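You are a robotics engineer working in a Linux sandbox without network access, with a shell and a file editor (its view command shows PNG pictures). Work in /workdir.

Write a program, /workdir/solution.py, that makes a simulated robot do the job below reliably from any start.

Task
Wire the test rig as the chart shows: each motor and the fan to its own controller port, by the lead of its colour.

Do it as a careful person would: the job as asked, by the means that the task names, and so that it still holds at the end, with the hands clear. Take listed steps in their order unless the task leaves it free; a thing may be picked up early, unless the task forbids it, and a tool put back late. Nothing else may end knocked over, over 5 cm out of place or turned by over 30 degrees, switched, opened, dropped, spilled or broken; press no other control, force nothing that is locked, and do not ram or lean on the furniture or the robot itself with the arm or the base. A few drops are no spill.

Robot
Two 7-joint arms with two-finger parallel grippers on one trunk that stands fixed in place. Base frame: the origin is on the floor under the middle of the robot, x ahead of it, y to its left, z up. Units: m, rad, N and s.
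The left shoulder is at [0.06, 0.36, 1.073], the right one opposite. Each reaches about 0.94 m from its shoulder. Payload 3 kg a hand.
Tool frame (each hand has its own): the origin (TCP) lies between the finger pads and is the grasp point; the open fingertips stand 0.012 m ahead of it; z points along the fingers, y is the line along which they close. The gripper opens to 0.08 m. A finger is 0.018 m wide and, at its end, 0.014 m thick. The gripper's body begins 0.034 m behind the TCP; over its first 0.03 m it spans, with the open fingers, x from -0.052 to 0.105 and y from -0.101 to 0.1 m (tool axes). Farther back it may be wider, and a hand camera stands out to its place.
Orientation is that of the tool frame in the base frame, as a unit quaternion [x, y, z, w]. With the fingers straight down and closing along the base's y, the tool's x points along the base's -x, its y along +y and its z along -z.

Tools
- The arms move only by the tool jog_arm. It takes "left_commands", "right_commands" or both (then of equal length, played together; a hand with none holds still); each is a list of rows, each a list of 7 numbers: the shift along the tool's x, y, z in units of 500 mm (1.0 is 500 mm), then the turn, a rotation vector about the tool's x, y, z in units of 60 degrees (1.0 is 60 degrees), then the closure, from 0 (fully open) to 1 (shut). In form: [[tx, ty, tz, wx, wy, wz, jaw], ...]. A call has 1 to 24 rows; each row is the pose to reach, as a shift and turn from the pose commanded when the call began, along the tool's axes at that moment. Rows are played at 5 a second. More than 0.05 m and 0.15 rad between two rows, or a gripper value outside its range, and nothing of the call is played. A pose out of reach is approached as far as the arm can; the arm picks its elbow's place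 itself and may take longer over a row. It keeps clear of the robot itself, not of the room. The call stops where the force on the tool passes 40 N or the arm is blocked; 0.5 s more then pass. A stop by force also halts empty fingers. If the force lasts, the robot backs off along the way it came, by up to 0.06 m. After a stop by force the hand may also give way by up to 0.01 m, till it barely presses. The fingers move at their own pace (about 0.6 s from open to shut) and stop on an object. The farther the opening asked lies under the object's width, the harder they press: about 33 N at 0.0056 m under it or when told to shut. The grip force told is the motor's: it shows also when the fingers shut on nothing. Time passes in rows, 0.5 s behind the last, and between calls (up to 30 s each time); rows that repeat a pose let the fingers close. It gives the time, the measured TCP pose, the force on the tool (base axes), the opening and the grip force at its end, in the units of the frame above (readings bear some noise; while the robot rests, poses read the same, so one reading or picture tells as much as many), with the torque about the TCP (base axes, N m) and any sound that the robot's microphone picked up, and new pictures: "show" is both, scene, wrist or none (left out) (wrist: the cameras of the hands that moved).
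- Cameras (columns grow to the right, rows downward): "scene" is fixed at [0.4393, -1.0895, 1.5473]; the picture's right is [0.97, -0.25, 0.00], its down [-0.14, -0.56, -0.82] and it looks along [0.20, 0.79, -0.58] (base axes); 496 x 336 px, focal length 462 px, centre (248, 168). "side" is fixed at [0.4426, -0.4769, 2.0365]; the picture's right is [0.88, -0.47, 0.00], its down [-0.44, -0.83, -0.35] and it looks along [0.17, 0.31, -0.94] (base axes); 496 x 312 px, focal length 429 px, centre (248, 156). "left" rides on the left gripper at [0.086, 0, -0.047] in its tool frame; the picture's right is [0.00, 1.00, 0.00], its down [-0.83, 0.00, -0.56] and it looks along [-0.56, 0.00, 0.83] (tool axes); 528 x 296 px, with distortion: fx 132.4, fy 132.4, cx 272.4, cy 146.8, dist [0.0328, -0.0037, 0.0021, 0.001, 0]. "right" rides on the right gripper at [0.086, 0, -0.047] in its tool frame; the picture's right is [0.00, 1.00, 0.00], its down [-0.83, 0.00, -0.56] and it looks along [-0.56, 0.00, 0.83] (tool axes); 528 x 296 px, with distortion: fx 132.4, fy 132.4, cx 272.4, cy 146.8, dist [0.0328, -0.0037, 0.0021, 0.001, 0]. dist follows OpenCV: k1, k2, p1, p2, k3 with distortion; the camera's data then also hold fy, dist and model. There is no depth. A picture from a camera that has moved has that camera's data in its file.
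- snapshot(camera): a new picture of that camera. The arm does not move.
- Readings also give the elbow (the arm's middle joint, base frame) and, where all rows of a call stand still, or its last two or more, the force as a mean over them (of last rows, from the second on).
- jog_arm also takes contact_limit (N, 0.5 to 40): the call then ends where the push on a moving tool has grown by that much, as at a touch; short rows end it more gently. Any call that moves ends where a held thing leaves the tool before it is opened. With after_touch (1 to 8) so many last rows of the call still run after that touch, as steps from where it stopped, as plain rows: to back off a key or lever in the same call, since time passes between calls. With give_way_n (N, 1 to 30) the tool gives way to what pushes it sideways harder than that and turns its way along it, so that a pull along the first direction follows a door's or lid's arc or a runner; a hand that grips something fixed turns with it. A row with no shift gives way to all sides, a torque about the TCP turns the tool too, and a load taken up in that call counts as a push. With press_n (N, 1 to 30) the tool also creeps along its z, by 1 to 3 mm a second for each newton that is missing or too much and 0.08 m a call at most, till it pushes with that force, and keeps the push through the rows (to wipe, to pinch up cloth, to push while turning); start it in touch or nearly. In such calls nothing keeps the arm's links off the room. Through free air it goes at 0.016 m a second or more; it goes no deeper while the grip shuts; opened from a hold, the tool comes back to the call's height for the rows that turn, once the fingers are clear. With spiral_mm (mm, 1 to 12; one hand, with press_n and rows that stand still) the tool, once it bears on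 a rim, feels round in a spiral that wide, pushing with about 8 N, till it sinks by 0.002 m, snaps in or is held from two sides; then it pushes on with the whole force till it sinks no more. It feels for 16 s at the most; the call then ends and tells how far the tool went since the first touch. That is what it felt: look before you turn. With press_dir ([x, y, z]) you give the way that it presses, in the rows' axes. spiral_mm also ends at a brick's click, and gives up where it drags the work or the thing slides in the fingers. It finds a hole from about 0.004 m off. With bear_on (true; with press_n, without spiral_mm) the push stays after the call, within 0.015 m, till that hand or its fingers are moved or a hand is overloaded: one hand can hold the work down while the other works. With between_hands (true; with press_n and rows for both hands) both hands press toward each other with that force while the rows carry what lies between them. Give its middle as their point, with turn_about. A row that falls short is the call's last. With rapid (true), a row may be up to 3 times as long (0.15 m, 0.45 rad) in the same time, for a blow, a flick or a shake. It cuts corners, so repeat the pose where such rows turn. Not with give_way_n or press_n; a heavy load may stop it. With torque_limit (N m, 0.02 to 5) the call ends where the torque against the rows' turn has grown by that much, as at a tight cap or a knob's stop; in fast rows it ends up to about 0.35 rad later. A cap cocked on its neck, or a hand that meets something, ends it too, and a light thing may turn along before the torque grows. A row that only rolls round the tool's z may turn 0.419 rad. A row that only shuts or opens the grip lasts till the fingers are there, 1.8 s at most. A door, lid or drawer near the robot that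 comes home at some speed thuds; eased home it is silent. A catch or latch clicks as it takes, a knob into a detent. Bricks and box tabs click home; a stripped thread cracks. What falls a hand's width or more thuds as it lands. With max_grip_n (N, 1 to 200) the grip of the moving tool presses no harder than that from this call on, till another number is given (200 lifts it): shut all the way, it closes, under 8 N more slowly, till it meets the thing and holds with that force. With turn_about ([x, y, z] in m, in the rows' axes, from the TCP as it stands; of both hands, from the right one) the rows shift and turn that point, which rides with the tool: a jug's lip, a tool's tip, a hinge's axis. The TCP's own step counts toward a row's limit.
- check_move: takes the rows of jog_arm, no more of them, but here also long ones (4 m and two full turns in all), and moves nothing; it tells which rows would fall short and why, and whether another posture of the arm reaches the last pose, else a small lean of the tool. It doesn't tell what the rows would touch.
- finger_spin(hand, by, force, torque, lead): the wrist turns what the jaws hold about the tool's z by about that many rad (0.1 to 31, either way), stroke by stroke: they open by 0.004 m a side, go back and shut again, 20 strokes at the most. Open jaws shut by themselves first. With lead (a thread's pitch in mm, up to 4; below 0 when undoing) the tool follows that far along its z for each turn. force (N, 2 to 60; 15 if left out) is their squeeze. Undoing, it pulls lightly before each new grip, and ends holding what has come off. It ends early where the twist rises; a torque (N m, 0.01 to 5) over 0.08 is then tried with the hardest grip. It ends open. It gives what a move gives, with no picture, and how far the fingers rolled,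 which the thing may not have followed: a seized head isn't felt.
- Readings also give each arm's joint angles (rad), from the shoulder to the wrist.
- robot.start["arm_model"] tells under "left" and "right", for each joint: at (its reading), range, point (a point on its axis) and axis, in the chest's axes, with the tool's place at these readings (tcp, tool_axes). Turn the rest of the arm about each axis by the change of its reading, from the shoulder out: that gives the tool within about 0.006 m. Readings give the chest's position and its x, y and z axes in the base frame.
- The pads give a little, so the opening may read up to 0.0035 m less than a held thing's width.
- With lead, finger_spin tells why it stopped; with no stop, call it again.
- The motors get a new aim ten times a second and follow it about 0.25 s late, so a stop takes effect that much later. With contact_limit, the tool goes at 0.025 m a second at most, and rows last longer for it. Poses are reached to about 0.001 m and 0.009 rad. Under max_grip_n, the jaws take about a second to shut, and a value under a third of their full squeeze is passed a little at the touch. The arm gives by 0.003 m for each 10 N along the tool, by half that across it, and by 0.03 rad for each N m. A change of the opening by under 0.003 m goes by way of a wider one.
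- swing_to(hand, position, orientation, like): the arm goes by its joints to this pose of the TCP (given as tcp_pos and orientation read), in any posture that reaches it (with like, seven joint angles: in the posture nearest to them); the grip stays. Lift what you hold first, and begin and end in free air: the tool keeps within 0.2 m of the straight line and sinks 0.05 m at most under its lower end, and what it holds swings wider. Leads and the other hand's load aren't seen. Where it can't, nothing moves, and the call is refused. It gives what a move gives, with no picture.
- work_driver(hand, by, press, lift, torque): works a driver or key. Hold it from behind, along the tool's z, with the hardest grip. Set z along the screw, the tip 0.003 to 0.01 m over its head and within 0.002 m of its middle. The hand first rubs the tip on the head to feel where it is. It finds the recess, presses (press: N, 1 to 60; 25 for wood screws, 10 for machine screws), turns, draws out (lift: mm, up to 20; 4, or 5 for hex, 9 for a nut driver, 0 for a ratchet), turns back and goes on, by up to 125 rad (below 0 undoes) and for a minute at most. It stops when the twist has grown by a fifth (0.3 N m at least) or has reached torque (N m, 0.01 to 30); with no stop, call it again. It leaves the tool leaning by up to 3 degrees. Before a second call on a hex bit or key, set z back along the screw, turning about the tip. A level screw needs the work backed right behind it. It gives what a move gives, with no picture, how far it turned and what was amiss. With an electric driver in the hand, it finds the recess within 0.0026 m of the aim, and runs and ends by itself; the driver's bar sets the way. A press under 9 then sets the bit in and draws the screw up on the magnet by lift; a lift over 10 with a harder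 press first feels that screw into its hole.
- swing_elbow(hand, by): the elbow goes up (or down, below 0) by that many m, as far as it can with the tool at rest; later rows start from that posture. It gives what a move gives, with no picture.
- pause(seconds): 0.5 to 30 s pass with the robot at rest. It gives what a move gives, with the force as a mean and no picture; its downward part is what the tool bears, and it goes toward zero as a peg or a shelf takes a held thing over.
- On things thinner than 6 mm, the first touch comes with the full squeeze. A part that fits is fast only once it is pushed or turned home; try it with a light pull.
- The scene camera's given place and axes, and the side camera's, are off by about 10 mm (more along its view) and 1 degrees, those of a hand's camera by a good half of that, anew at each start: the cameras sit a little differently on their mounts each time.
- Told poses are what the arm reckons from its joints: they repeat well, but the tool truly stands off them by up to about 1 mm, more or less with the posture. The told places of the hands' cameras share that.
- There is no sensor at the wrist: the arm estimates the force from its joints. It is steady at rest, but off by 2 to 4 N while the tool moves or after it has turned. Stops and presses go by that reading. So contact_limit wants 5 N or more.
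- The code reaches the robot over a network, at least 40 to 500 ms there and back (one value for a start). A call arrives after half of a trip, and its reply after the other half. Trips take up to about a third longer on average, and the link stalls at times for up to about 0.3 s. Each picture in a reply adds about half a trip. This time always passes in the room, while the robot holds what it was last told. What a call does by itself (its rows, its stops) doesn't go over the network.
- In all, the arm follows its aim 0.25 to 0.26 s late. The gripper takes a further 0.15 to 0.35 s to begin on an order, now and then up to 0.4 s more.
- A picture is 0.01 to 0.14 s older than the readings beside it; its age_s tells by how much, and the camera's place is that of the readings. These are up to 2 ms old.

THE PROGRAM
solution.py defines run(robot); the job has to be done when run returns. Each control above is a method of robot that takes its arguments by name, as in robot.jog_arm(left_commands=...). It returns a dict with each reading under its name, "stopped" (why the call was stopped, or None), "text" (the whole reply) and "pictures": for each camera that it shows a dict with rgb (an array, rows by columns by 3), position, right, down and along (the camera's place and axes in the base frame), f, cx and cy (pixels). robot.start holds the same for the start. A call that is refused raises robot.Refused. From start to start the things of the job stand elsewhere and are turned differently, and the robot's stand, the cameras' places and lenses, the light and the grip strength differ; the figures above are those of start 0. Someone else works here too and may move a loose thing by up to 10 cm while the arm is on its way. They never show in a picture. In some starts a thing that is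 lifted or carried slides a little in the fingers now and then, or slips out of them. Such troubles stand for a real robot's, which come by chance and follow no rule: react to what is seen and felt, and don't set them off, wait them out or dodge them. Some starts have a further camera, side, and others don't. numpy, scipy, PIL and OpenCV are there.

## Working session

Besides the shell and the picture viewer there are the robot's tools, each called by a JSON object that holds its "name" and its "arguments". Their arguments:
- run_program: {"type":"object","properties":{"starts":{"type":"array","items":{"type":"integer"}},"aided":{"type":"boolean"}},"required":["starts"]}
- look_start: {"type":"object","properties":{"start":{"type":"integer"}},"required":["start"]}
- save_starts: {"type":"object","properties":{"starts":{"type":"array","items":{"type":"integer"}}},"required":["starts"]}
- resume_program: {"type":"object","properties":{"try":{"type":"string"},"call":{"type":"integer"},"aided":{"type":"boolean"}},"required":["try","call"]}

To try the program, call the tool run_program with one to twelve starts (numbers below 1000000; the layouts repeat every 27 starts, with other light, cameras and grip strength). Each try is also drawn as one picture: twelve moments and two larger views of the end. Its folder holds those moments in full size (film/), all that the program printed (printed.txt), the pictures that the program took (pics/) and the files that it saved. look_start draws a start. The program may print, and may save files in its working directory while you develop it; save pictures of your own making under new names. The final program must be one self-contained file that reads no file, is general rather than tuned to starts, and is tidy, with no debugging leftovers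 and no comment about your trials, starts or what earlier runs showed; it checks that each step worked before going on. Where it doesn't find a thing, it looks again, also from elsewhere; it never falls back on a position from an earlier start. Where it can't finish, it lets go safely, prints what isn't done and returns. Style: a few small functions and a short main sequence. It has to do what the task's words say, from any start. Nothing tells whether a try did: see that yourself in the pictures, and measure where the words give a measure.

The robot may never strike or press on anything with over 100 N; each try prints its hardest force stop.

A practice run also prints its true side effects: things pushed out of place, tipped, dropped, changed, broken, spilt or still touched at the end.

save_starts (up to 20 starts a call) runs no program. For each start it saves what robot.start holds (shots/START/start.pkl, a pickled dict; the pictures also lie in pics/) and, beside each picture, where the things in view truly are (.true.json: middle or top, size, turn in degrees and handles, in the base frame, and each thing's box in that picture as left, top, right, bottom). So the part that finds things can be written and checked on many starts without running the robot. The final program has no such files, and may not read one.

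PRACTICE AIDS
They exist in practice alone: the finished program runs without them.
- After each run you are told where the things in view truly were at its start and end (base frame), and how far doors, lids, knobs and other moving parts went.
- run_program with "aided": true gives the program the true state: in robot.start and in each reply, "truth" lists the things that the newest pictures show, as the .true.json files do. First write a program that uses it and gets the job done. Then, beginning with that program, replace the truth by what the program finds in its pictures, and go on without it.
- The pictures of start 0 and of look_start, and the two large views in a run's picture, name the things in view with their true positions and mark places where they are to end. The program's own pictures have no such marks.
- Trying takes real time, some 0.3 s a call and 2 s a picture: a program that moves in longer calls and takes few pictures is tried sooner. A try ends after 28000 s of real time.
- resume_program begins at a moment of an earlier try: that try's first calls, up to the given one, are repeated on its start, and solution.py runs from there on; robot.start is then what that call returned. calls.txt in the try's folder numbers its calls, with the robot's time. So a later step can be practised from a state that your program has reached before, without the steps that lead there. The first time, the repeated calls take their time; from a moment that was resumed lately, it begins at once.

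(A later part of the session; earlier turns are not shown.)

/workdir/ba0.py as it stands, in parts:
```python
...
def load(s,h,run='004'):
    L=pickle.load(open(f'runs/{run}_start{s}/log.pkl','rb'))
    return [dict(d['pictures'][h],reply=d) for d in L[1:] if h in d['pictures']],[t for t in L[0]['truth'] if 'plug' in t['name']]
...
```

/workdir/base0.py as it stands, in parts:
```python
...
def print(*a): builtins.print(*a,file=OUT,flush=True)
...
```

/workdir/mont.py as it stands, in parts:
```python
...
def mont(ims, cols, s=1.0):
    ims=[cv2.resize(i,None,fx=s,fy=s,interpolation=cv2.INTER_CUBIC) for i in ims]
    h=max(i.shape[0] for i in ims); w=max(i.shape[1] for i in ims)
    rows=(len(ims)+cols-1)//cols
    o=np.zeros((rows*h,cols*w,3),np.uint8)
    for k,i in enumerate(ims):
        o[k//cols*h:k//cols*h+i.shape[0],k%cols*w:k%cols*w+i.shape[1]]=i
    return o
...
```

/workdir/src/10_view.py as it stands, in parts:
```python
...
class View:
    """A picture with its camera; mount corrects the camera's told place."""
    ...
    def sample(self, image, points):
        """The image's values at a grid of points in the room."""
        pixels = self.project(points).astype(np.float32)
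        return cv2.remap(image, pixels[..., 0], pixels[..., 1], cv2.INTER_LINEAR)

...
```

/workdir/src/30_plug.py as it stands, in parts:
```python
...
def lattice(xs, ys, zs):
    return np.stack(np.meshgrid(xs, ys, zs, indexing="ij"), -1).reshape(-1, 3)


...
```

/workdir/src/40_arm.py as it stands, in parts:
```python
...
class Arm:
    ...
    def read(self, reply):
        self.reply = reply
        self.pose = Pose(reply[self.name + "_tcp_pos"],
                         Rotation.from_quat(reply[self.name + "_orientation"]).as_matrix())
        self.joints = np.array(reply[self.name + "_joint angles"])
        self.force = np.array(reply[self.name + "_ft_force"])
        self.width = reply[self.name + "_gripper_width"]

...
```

```bash
cd /workdir && for f in dbg.py exp1.py lib.py mont.py t_plug1.py; do echo "=== $f"; cat $f; done; ls runs shots/0 shots/0/pics
```

```text
=== dbg.py
import pickle, time, traceback
import numpy as np
np.set_printoptions(precision=4,suppress=True,linewidth=250)
OUT=open('out.txt','w');LOG=[];DBG={}
def note(*a): print(f"[{len(LOG)-1}]",*a,file=OUT,flush=True)
class Spy:
    def __init__(s,r): s.r=r;s.start=r.start;s.Refused=r.Refused;LOG.append(dict(r.start,call='start',args={}))
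    def __getattr__(s,n):
        def f(**k):
            d=getattr(s.r,n)(**k);LOG.append(dict(d,call=n,args=k))
            x=[l for l in d['text'].split('\n') if not l.startswith(('left_','right_','chest','time','taken','left joints','right joints','stops so'))]
            if x: note('   >>',' | '.join(x)[:420])
            return d
        return f
def tell(c): note('      true',c,[(t['centre'],t.get('yaw',0)+90,t.get('tilt')) for t in LOG[-1].get('truth',[]) if t['name']==c+' plug'])
def spied(main):
    def run(robot):
        t=time.time()
        try: main(Spy(robot))
        except BaseException: note(traceback.format_exc()); raise
        finally: note('wall',time.time()-t,'cpu',time.process_time());pickle.dump(LOG,open('log.pkl','wb'));pickle.dump(DBG,open('dbg.pkl','wb'))
    return run
=== exp1.py
@spied
def run(robot):
    arms=[Arm(robot,n) for n in ('left','right')];survey(robot,arms);A=arms[0]
    A.opening=.03;A.move(hand_pose([.68,.3,.86]));A.look()
    t=max([t for t in LOG[-1]['truth'] if t['name']=='red plug'],key=lambda t:t['centre'][1])
    P=Pose([*t['centre'][:2],.7465],turn(np.radians(t['yaw']+90)*UP));G=hand_pose([-.004,0,.0095])
    A.move((P@G).shifted(.04*UP));A.move(P@G,step=.01,dwell=2);note((A.pose.p-A.aim.p)*1e3);A.grip(0);note((A.pose.p-A.aim.p)*1e3);tell('red');A.look()
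    A.move(A.aim.shifted(.03*UP),step=.01);tell('red')
    S=A.rig@Pose([-.0205,A.sockets[0][1],0])@G
    A.move(S.shifted([-.05,0,0]),step=.02);A.look();tell('red')
    A.move(S.shifted([-.004,0,0]),step=.02);tell('red')
    for dy,dz in [(1,0),(-1,0),(2,0),(-2,0),(3,0),(0,1),(0,-1),(0,2),(0,-2),(0,3)]:
        o=np.array([0,dy,dz])/1000
        A.move(S.shifted(o+[-.003,0,0]),dwell=2);note('off',dy,dz,(A.pose.p-S.p)*1e3,A.force)
        A.move(S.shifted(o+[.004,0,0]),step=.001);note('     ->',(A.pose.p-S.p)*1e3,A.force);tell('red')
        A.move(S.shifted(o+[-.004,0,0]),step=.002)
    for dy,dz in [(0,3),(2.5,-2)]:
        o=np.array([0,dy,dz])/1000
        A.move(S.shifted(o+[-.002,0,0]),dwell=2)
        A.play([A.aim]*3,press_n=20,spiral_mm=5,press_dir=(A.aim.R.T@[1,0,0]).tolist());note('spiral ->',A.reply['time_s'],(A.pose.p-S.p)*1e3,A.force);tell('red')
        for k in range(9):
            A.move(A.aim.shifted([-.002,0,0]),dwell=1);note('  pull',(A.aim.p-S.p)[0]*1e3,(A.pose.p-S.p)*1e3,A.force)
            if A.reply['stopped']:break
        tell('red')
        if A.pose.p[0]>S.p[0]:break
    A.grip(.03);A.move(A.aim.shifted([-.02,0,.06]))
=== lib.py
import pickle,time,sys,glob,numpy as np
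from mont import mont
DBG={}
def note(*a): print(*a)
for f in sorted(glob.glob('src/*.py')):exec(open(f).read())
np.set_printoptions(precision=2,suppress=True,linewidth=220)
def tpose(t): return Pose(t['centre'],turn(np.radians(t.get('yaw',0)+90)*UP)@turn([0,np.radians(t.get('tilt',90)-90),0]))
def u(x): return np.r_[x[:3]*1e3,np.degrees(x[3:])]
=== mont.py
import sys, cv2, numpy as np
def mont(ims, cols, s=1.0):
    ims=[cv2.resize(i,None,fx=s,fy=s,interpolation=cv2.INTER_CUBIC) for i in ims]
    h=max(i.shape[0] for i in ims); w=max(i.shape[1] for i in ims)
    rows=(len(ims)+cols-1)//cols
    o=np.zeros((rows*h,cols*w,3),np.uint8)
    for k,i in enumerate(ims):
        o[k//cols*h:k//cols*h+i.shape[0],k%cols*w:k%cols*w+i.shape[1]]=i
    return o
if __name__=='__main__':
    out,cols,s=sys.argv[1],int(sys.argv[2]),float(sys.argv[3])
    cv2.imwrite(out,mont([cv2.imread(f) for f in sys.argv[4:]],cols,s))
=== t_plug1.py
exec(open('lib.py').read())
CAL=pickle.load(open('cal.pkl','rb'))
E1=[];E2=[];E3=[];R=[];t0=time.time()
for s in (0,8,10,13):
  L=pickle.load(open(f'runs/004_start{s}/log.pkl','rb'))
  for t in L[0]['truth']:
    if 'plug' not in t['name'] or t['centre'][2]>.7465:continue
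    T=tpose(t);T.p[2]=.7464;c=t['name'].split()[0]
    for h in ('left','right'):
      V=[View(d['pictures'][h],CAL[s,h][0]) for d in L[3:] if h in d['pictures']]
      V=[v for v in V if v.project(T.p)[1]<180 and v.sees(T.p,25) and np.linalg.norm((v.camera.p-T.p)[:2])<.11 and v.camera.p[2]<.95]
      if len(V)<2:continue
      V.sort(key=lambda v:np.linalg.norm(v.camera.p-T.p))
      v=V[0];p=min(plug_candidates(v,c,.7465),key=lambda p:np.linalg.norm(p-T.p));g,sc=rough_plug(v,c,p)
      a,m1=fit_plug([v],g,g,np.array([.01,.01,.0002,.01,.01,.5]))
      b,m2=fit_plug([v],g.shifted((v.camera.p-g.p)*.04).nudged([0,0,0,0,.1,0]),g,np.array([.01,.01,.01,.3,.3,.5]))
      w=max(V[1:3],key=lambda w:np.linalg.norm(w.camera.p-v.camera.p))
      d,m3=fit_plug([v,w],g.nudged([0,0,.002,.1,.1,0]),g,np.array([.01,.01,.01,.3,.3,.5]))
      R.append(u(T.step_to(g)));E1.append(u(T.step_to(a)));E2.append(u(T.step_to(b)));E3.append(u(T.step_to(d)))
      print(s,h[0],c[0],'%.2f %.2f %.2f %.2f'%(sc,m1,m2,m3),E1[-1][[0,1,5]],E2[-1][2:5],E3[-1])
for E in (R,E1,E2,E3):print(np.mean(E,0),np.std(E,0))
print((time.time()-t0)/len(R))
runs:
003_start0
004_start0
004_start10
004_start13
004_start8
005_start0
006_start3

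shots/0:
pics
start.pkl

shots/0/pics:
000_left.json
000_left.png
000_left.true.json
000_right.json
000_right.png
000_right.true.json
000_scene.json
000_scene.png
000_scene.true.json
000_side.json
000_side.png
000_side.true.json
```

```bash
cd /workdir && ls runs/006_start3/pics | head -40; cat runs/006_start3/out.txt | head -60; python - <<'E'
import pickle
for s in range(27):
    d=pickle.load(open(f'shots/{s}/start.pkl','rb'))
    print(s,list(d['pictures']),end=' | ')
E
```

```text
000_left.json
000_left.png
000_right.json
000_right.png
000_scene.json
000_scene.png
000_side.json
000_side.png
008_left.json
008_left.png
010_right.json
010_right.png
014_left.json
014_left.png
016_left.json
016_left.png
019_left.json
019_left.png
021_left.json
021_left.png
024_left.json
024_left.png
026_left.json
026_left.png
031_right.json
031_right.png
033_right.json
033_right.png
035_right.json
035_right.png
038_right.json
038_right.png
040_right.json
040_right.png
042_right.json
042_right.png
047_left.json
047_left.png
052_left.json
052_left.png
[22] left mount [ 0.1066  2.5346 -0.9539 -6.6529 -9.8449  1.6635] rig [0.794  0.1225 0.7691] 0.000348932509250135 [ 8  8 10 10 10  9 10  7  3  2] [ 0.188   0.118   0.049   0.001  -0.047  -0.0949 -0.1428 -0.2116 -0.2765 -0.3412]
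[35] right mount [ -0.9607   5.9258  -3.4467  -0.4574  -5.9646 -11.6516] rig [0.7936 0.1225 0.7692] -0.0005825231476115758 [ 1  2  6  6 10 10 12 12  9  8] [ 0.1824  0.1167  0.048   0.     -0.0478 -0.0957 -0.1436 -0.2125 -0.2774 -0.3421]
[39] [0.4042 0.3361 0.1   ]
[40] [ 0.3042  0.4361 -0.1   ]
[40]       true red [([0.712, 0.42, 0.747], 18.0, 90), ([0.743, 0.325, 0.746], 18.0, 90)]
[42]       true red [([0.712, 0.42, 0.778], 18.0, 90), ([0.743, 0.325, 0.746], 18.0, 90)]
[44]       true red [([0.723, 0.311, 0.77], 0.0, 90), ([0.74, 0.322, 0.746], 42.0, 90)]
[45]       true red [([0.769, 0.311, 0.77], 0.0, 90), ([0.741, 0.32, 0.746], 54.0, 90)]
[46] off 1 0 [-2.781   1.6543  0.3799] [-2.2  1.9 -2.2]
[47]      -> [2.019  1.7543 0.3799] [-9.4  1.2 -1.7]
[47]       true red [([0.775, 0.312, 0.77], 0.0, 90), ([0.741, 0.32, 0.746], 55.0, 90)]
[49] off -1 0 [-2.781  -0.3457  0.6799] [-1.7  2.8 -1.6]
[50]      -> [ 3.219  -0.2457  0.3799] [-6.3  2.1 -1.6]
[50]       true red [([0.776, 0.31, 0.77], 0.0, 90), ([0.741, 0.32, 0.746], 56.0, 90)]
[52] off 2 0 [-3.381   2.5543  0.3799] [-2.8  1.9 -2. ]
[53]      -> [1.919  3.0543 0.3799] [-7.3  1.9 -0.3]
[53]       true red [([0.775, 0.313, 0.77], 0.0, 90), ([0.741, 0.32, 0.746], 56.0, 90)]
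[55] off -2 0 [-3.081  -0.8457  0.9799] [-0.4  1.8 -2.8]
[56]      -> [ 2.819  -1.2457  0.4799] [-6.3  2.6 -1.6]
[56]       true red [([0.776, 0.309, 0.77], 0.0, 90), ([0.741, 0.32, 0.746], 56.0, 90)]
[58] off 3 0 [-2.881   3.6543  0.2799] [-2.7  0.3 -1.2]
[59]      -> [ 1.719   3.7543 -0.0201] [-8.3  3.  -0.9]
[59]       true red [([0.775, 0.314, 0.77], 0.0, 90), ([0.741, 0.32, 0.746], 56.0, 90)]
[61] off 0 1 [-3.181   1.0543  2.0799] [-0.1  2.7 -2.5]
[62]      -> [2.719  0.8543 0.6799] [-5.   3.2 -3.5]
[62]       true red [([0.775, 0.311, 0.77], 0.0, 90), ([0.741, 0.32, 0.746], 57.0, 90)]
[64] off 0 -1 [-3.281   0.3543 -0.5201] [-0.7  1.6 -2.5]
[65]      -> [2.819  0.7543 0.2799] [-5.2  1.9 -0.1]
[65]       true red [([0.776, 0.311, 0.77], 0.0, 90), ([0.741, 0.32, 0.746], 57.0, 90)]
[67] off 0 2 [-3.381   0.8543  2.3799] [-2.   2.3 -2.5]
[68]      -> [1.619  0.7543 2.0799] [-5.9  1.7 -2.5]
[68]       true red [([0.775, 0.311, 0.772], 0.0, 90), ([0.741, 0.32, 0.746], 57.0, 90)]
[70] off 0 -2 [-3.481   0.9543 -1.7201] [-1.2  1.2 -2.5]
[71]      -> [ 1.819   0.7543 -1.7201] [-5.1  1.9 -2.4]
[71]       true red [([0.775, 0.311, 0.768], 0.0, 90), ([0.742, 0.32, 0.746], 57.0, 90)]
[73] off 0 3 [-3.881   0.4543  3.4799] [ 0.   1.4 -2.3]
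[74]      -> [1.919  0.8543 2.6799] [-4.6  1.8 -2.3]
[74]       true red [([0.775, 0.311, 0.772], 0.0, 90), ([0.742, 0.32, 0.746], 57.0, 90)]
[77]    >> the left tool went since the first touch: [0.0079, -0.0008, -0.0016] | heard: snap | stopped in row 3 (left hand): it sank and bears again, or is held from two sides; the commanded pose is now the measured one
[77] spiral -> 145.8 [10.019  -0.1457  1.3799] [-2.4  0.3 -2.9]
[77]       true red [([0.782, 0.31, 0.771], 0.0, 88), ([0.742, 0.32, 0.746], 59.0, 90)]
[78]   pull 8.019006450191712 [10.019  -0.1457  1.3799] [ 1.4  0.5 -3. ]
[79]   pull 6.019006450191711 [ 9.719  -0.1457  1.3799] [ 7.5  1.3 -4. ]
[80]   pull 4.019006450191709 [ 7.419  -0.0457  1.4799] [ 8.5  1.8 -4.2]
[81]    >> heard: pop
[81]   pull 2.019006450191707 [2.119  0.3543 1.5799] [ 0.   1.  -0.3]
[82]   pull 0.019006450191705326 [ 0.219  -0.2457  1.4799] [ 0.2  2.2 -2.5]
[83]   pull -1.9809935498082965 [-1.381  -0.0457  1.1799] [-0.8  2.2 -2.4]
[84]   pull -3.9809935498082982 [-3.681  -0.3457  1.2799] [-1.1  2.4 -2.5]
[85]   pull -5.9809935498083 [-5.481   0.2543  1.2799] [-0.6  2.3 -1.5]
[86]   pull -7.980993549808302 [-7.781  -0.3457  1.0799] [ 0.2  1.5 -2.5]
[86]       true red [([0.765, 0.31, 0.77], 0.0, 88), ([0.742, 0.32, 0.746], 59.0, 90)]
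[88]    >> the left tool went since the first touch: [0.008, -0.0029, 0.0038] | heard: snap | stopped in row 3 (left hand): it sank and bears again, or is held from two sides; the commanded pose is now the measured one
[88] spiral -> 166.5 [ 9.919  -0.2457  1.4799] [-3.9  0.1 -2. ]
[88]       true red [([0.783, 0.31, 0.771], 0.0, 87), ([0.742, 0.32, 0.746], 60.0, 90)]
[89]   pull 7.9190064501917234 [ 9.919  -0.1457  1.3799] [ 0.4 -0.5 -2.7]
[90]   pull 5.919006450191722 [ 9.619  -0.1457  1.3799] [ 6.5  0.3 -4.9]
[91]   pull 3.91900645019172 [ 7.719  -0.1457  1.7799] [ 8.   0.6 -5.6]
[92]    >> heard: pop
[92]   pull 1.9190064501917181 [ 3.419  -0.0457  1.9799] [-0.4  1.3 -2.4]
0 ['scene', 'right', 'left', 'side'] | 1 ['scene', 'right', 'left', 'side'] | 2 ['scene', 'right', 'left', 'side'] | 3 ['scene', 'right', 'left', 'side'] | 4 ['scene', 'right', 'left', 'side'] | 5 ['scene', 'right', 'left', 'side'] | 6 ['scene', 'right', 'left', 'side'] | 7 ['scene', 'right', 'left', 'side'] | 8 ['scene', 'right', 'left', 'side'] | 9 ['scene', 'right', 'left', 'side'] | 10 ['scene', 'right', 'left', 'side'] | 11 ['scene', 'right', 'left', 'side'] | 12 ['scene', 'right', 'left', 'side'] | 13 ['scene', 'right', 'left', 'side'] | 14 ['scene', 'right', 'left', 'side'] | 15 ['scene', 'right', 'left', 'side'] | 16 ['scene', 'right', 'left', 'side'] | 17 ['scene', 'right', 'left', 'side'] | 18 ['scene', 'right', 'left', 'side'] | 19 ['scene', 'right', 'left', 'side'] | 20 ['scene', 'right', 'left', 'side'] | 21 ['scene', 'right', 'left', 'side'] | 22 ['scene', 'right', 'left', 'side'] | 23 ['scene', 'right', 'left', 'side'] | 24 ['scene', 'right', 'left', 'side'] | 25 ['scene', 'right', 'left', 'side'] | 26 ['scene', 'right', 'left', 'side'] | 
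```

View /workdir/runs/006_start3/film.png

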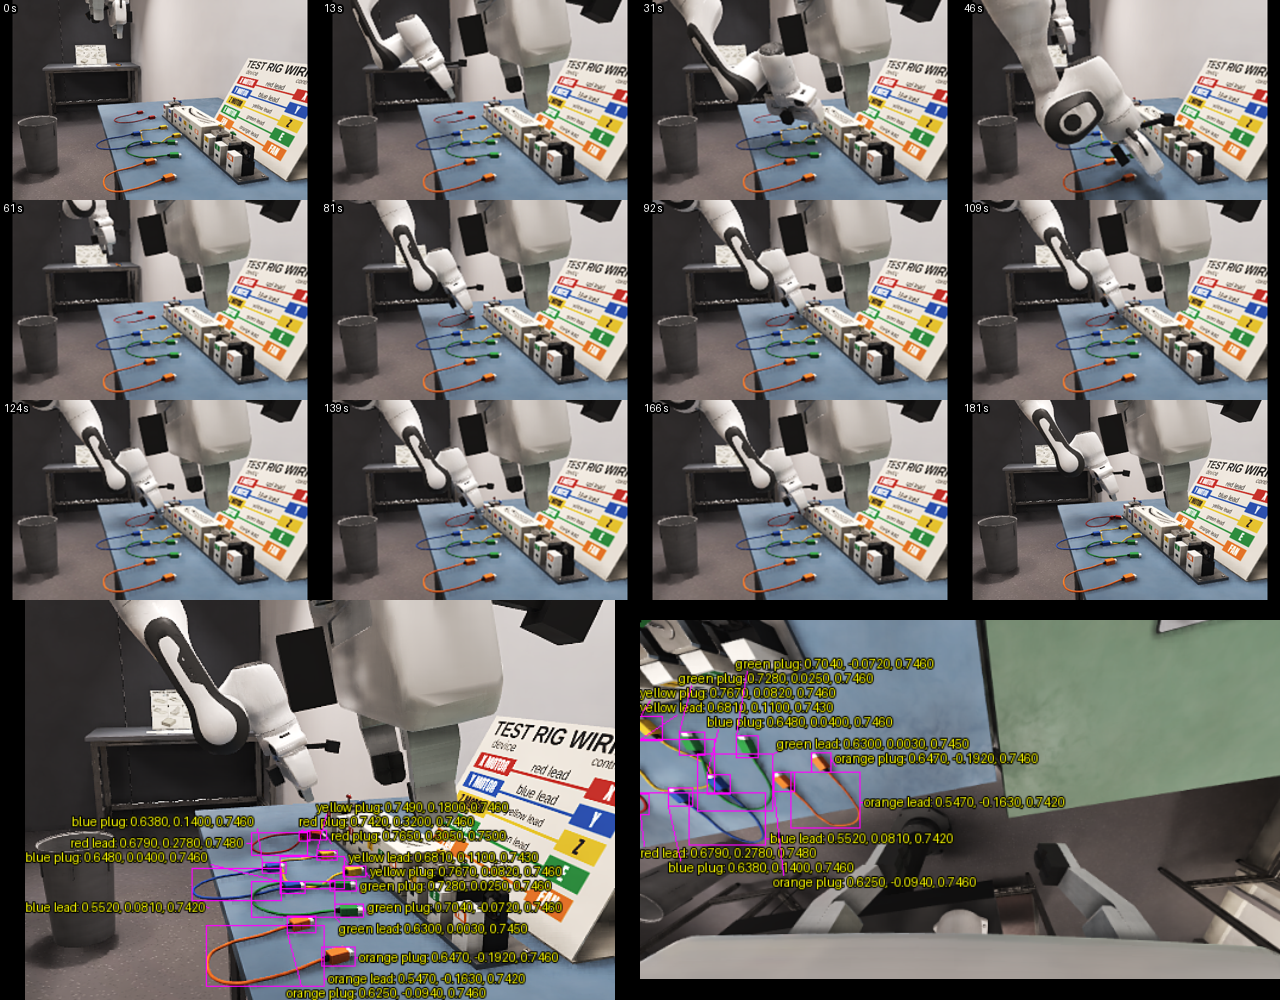

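```bash
cd /workdir && P=runs/006_start3/pics && python mont.py v/a.png 3 1 $P/008_left.png $P/010_right.png $P/014_left.png $P/019_left.png $P/026_left.png $P/035_right.png $P/042_right.png $P/047_left.png $P/052_left.png && python - <<'E'
import pickle,json
import numpy as np
import cv2
ims=[]
C={'red':(0,0,255),'blue':(255,60,0),'yellow':(0,220,220),'green':(0,170,0),'orange':(0,130,255)}
for s in range(27):
    T={}
    for cam in ('side','scene','left','right'):
        j=json.load(open(f'shots/{s}/pics/000_{cam}.true.json'))
        j=j if isinstance(j,list) else j.get('things',j)
        for t in j:
            T[(t['name'],tuple(t.get('centre',t.get('top',[0]))))]=t
    if s==0:
        for t in T.values():print({k:v for k,v in t.items() if k!='box'})
E
```

```text
{'name': 'red lead', 'centre': [0.533, 0.142, 0.741], 'corners': [[0.506, 0.095, 0.74], [0.621, 0.129, 0.746], [0.577, 0.219, 0.747], [0.483, 0.153, 0.737]], 'top_z': 0.747}
{'name': 'red plug', 'centre': [0.593, 0.227, 0.746], 'size': [0.016, 0.013, 0.041], 'yaw': -64.0, 'tilt': 90, 'foot_top_z': [0.74, 0.753]}
{'name': 'red plug', 'centre': [0.637, 0.137, 0.746], 'size': [0.016, 0.013, 0.041], 'yaw': -64.0, 'tilt': 90, 'foot_top_z': [0.74, 0.753]}
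{'name': 'blue lead', 'centre': [0.619, 0.07, 0.743], 'corners': [[0.667, 0.001, 0.746], [0.709, 0.091, 0.746], [0.587, 0.108, 0.742], [0.563, 0.059, 0.742]], 'top_z': 0.746}
{'name': 'blue plug', 'centre': [0.726, 0.083, 0.746], 'size': [0.016, 0.013, 0.041], 'yaw': -115.0, 'tilt': 90, 'foot_top_z': [0.74, 0.753]}
{'name': 'blue plug', 'centre': [0.684, -0.007, 0.746], 'size': [0.016, 0.013, 0.041], 'yaw': -115.0, 'tilt': 90, 'foot_top_z': [0.74, 0.753]}
{'name': 'yellow lead', 'centre': [0.632, -0.048, 0.743], 'corners': [[0.661, -0.132, 0.746], [0.72, -0.051, 0.746], [0.618, 0.002, 0.742], [0.578, -0.046, 0.742]], 'top_z': 0.746}
{'name': 'yellow plug', 'centre': [0.735, -0.062, 0.746], 'size': [0.016, 0.013, 0.041], 'yaw': -126.0, 'tilt': 90, 'foot_top_z': [0.74, 0.753]}
{'name': 'yellow plug', 'centre': [0.676, -0.143, 0.746], 'size': [0.016, 0.013, 0.041], 'yaw': -126.0, 'tilt': 90, 'foot_top_z': [0.74, 0.753]}
{'name': 'green lead', 'centre': [0.545, -0.138, 0.742], 'corners': [[0.5, -0.167, 0.74], [0.618, -0.189, 0.746], [0.619, -0.09, 0.747], [0.505, -0.105, 0.74]], 'top_z': 0.747}
{'name': 'green plug', 'centre': [0.638, -0.09, 0.747], 'size': [0.016, 0.013, 0.041], 'yaw': -91.0, 'tilt': 89, 'foot_top_z': [0.74, 0.754]}
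{'name': 'green plug', 'centre': [0.636, -0.19, 0.746], 'size': [0.016, 0.013, 0.041], 'yaw': -91.0, 'tilt': 90, 'foot_top_z': [0.74, 0.753]}
{'name': 'orange lead', 'centre': [0.627, -0.364, 0.743], 'corners': [[0.683, -0.432, 0.746], [0.71, -0.335, 0.746], [0.603, -0.316, 0.742], [0.578, -0.39, 0.742]], 'top_z': 0.746}
{'name': 'orange plug', 'centre': [0.728, -0.34, 0.746], 'size': [0.016, 0.013, 0.041], 'yaw': -106.0, 'tilt': 90, 'foot_top_z': [0.74, 0.753]}
{'name': 'orange plug', 'centre': [0.701, -0.437, 0.746], 'size': [0.016, 0.013, 0.041], 'yaw': -106.0, 'tilt': 90, 'foot_top_z': [0.74, 0.753]}
```

View /workdir/v/a.png

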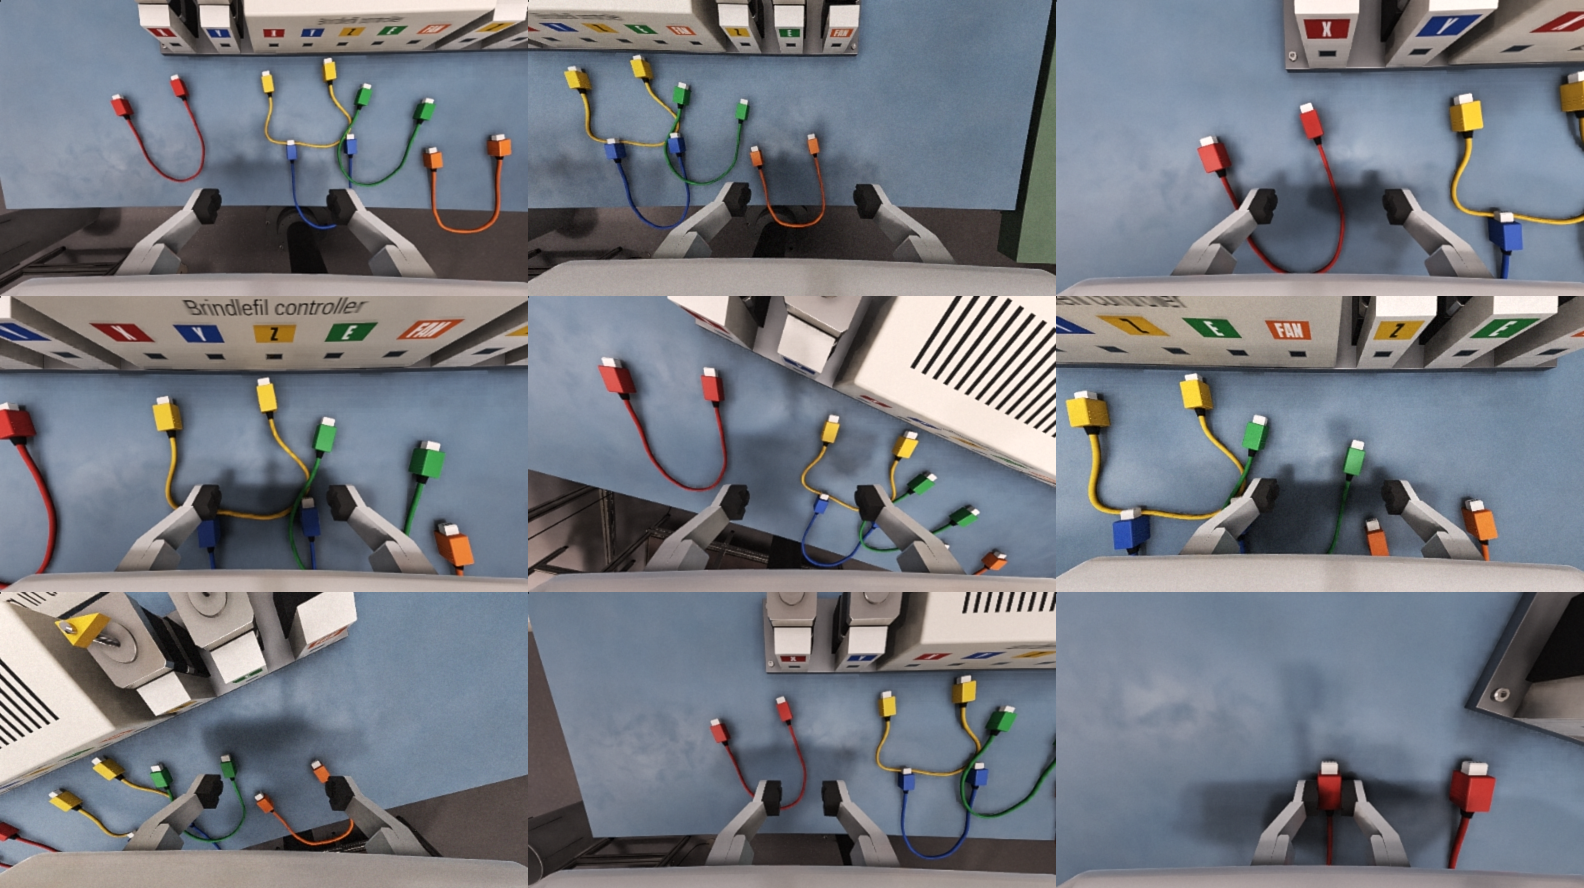

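```bash
cd /workdir && cat > t_lay.py <<'E'
exec(open('lib.py').read())
ims=[]
for s in range(27):
    d=pickle.load(open(f'shots/{s}/start.pkl','rb'))
    v=View(d['pictures']['side'])
    xs,ys=np.arange(.86,.46,-.002),np.arange(.5,-.56,-.002)
    g=lattice(xs,ys,[.745]).reshape(len(xs),len(ys),3)
    im=(v.sample(v.rgb,g)*255).astype(np.uint8)[...,::-1].copy()
    cv2.putText(im,str(s),(3,18),0,.6,(255,255,255),2);ims.append(im)
cv2.imwrite('v/lay.png',mont(ims,3))
E
python t_lay.py
```

```text
(no output)
```

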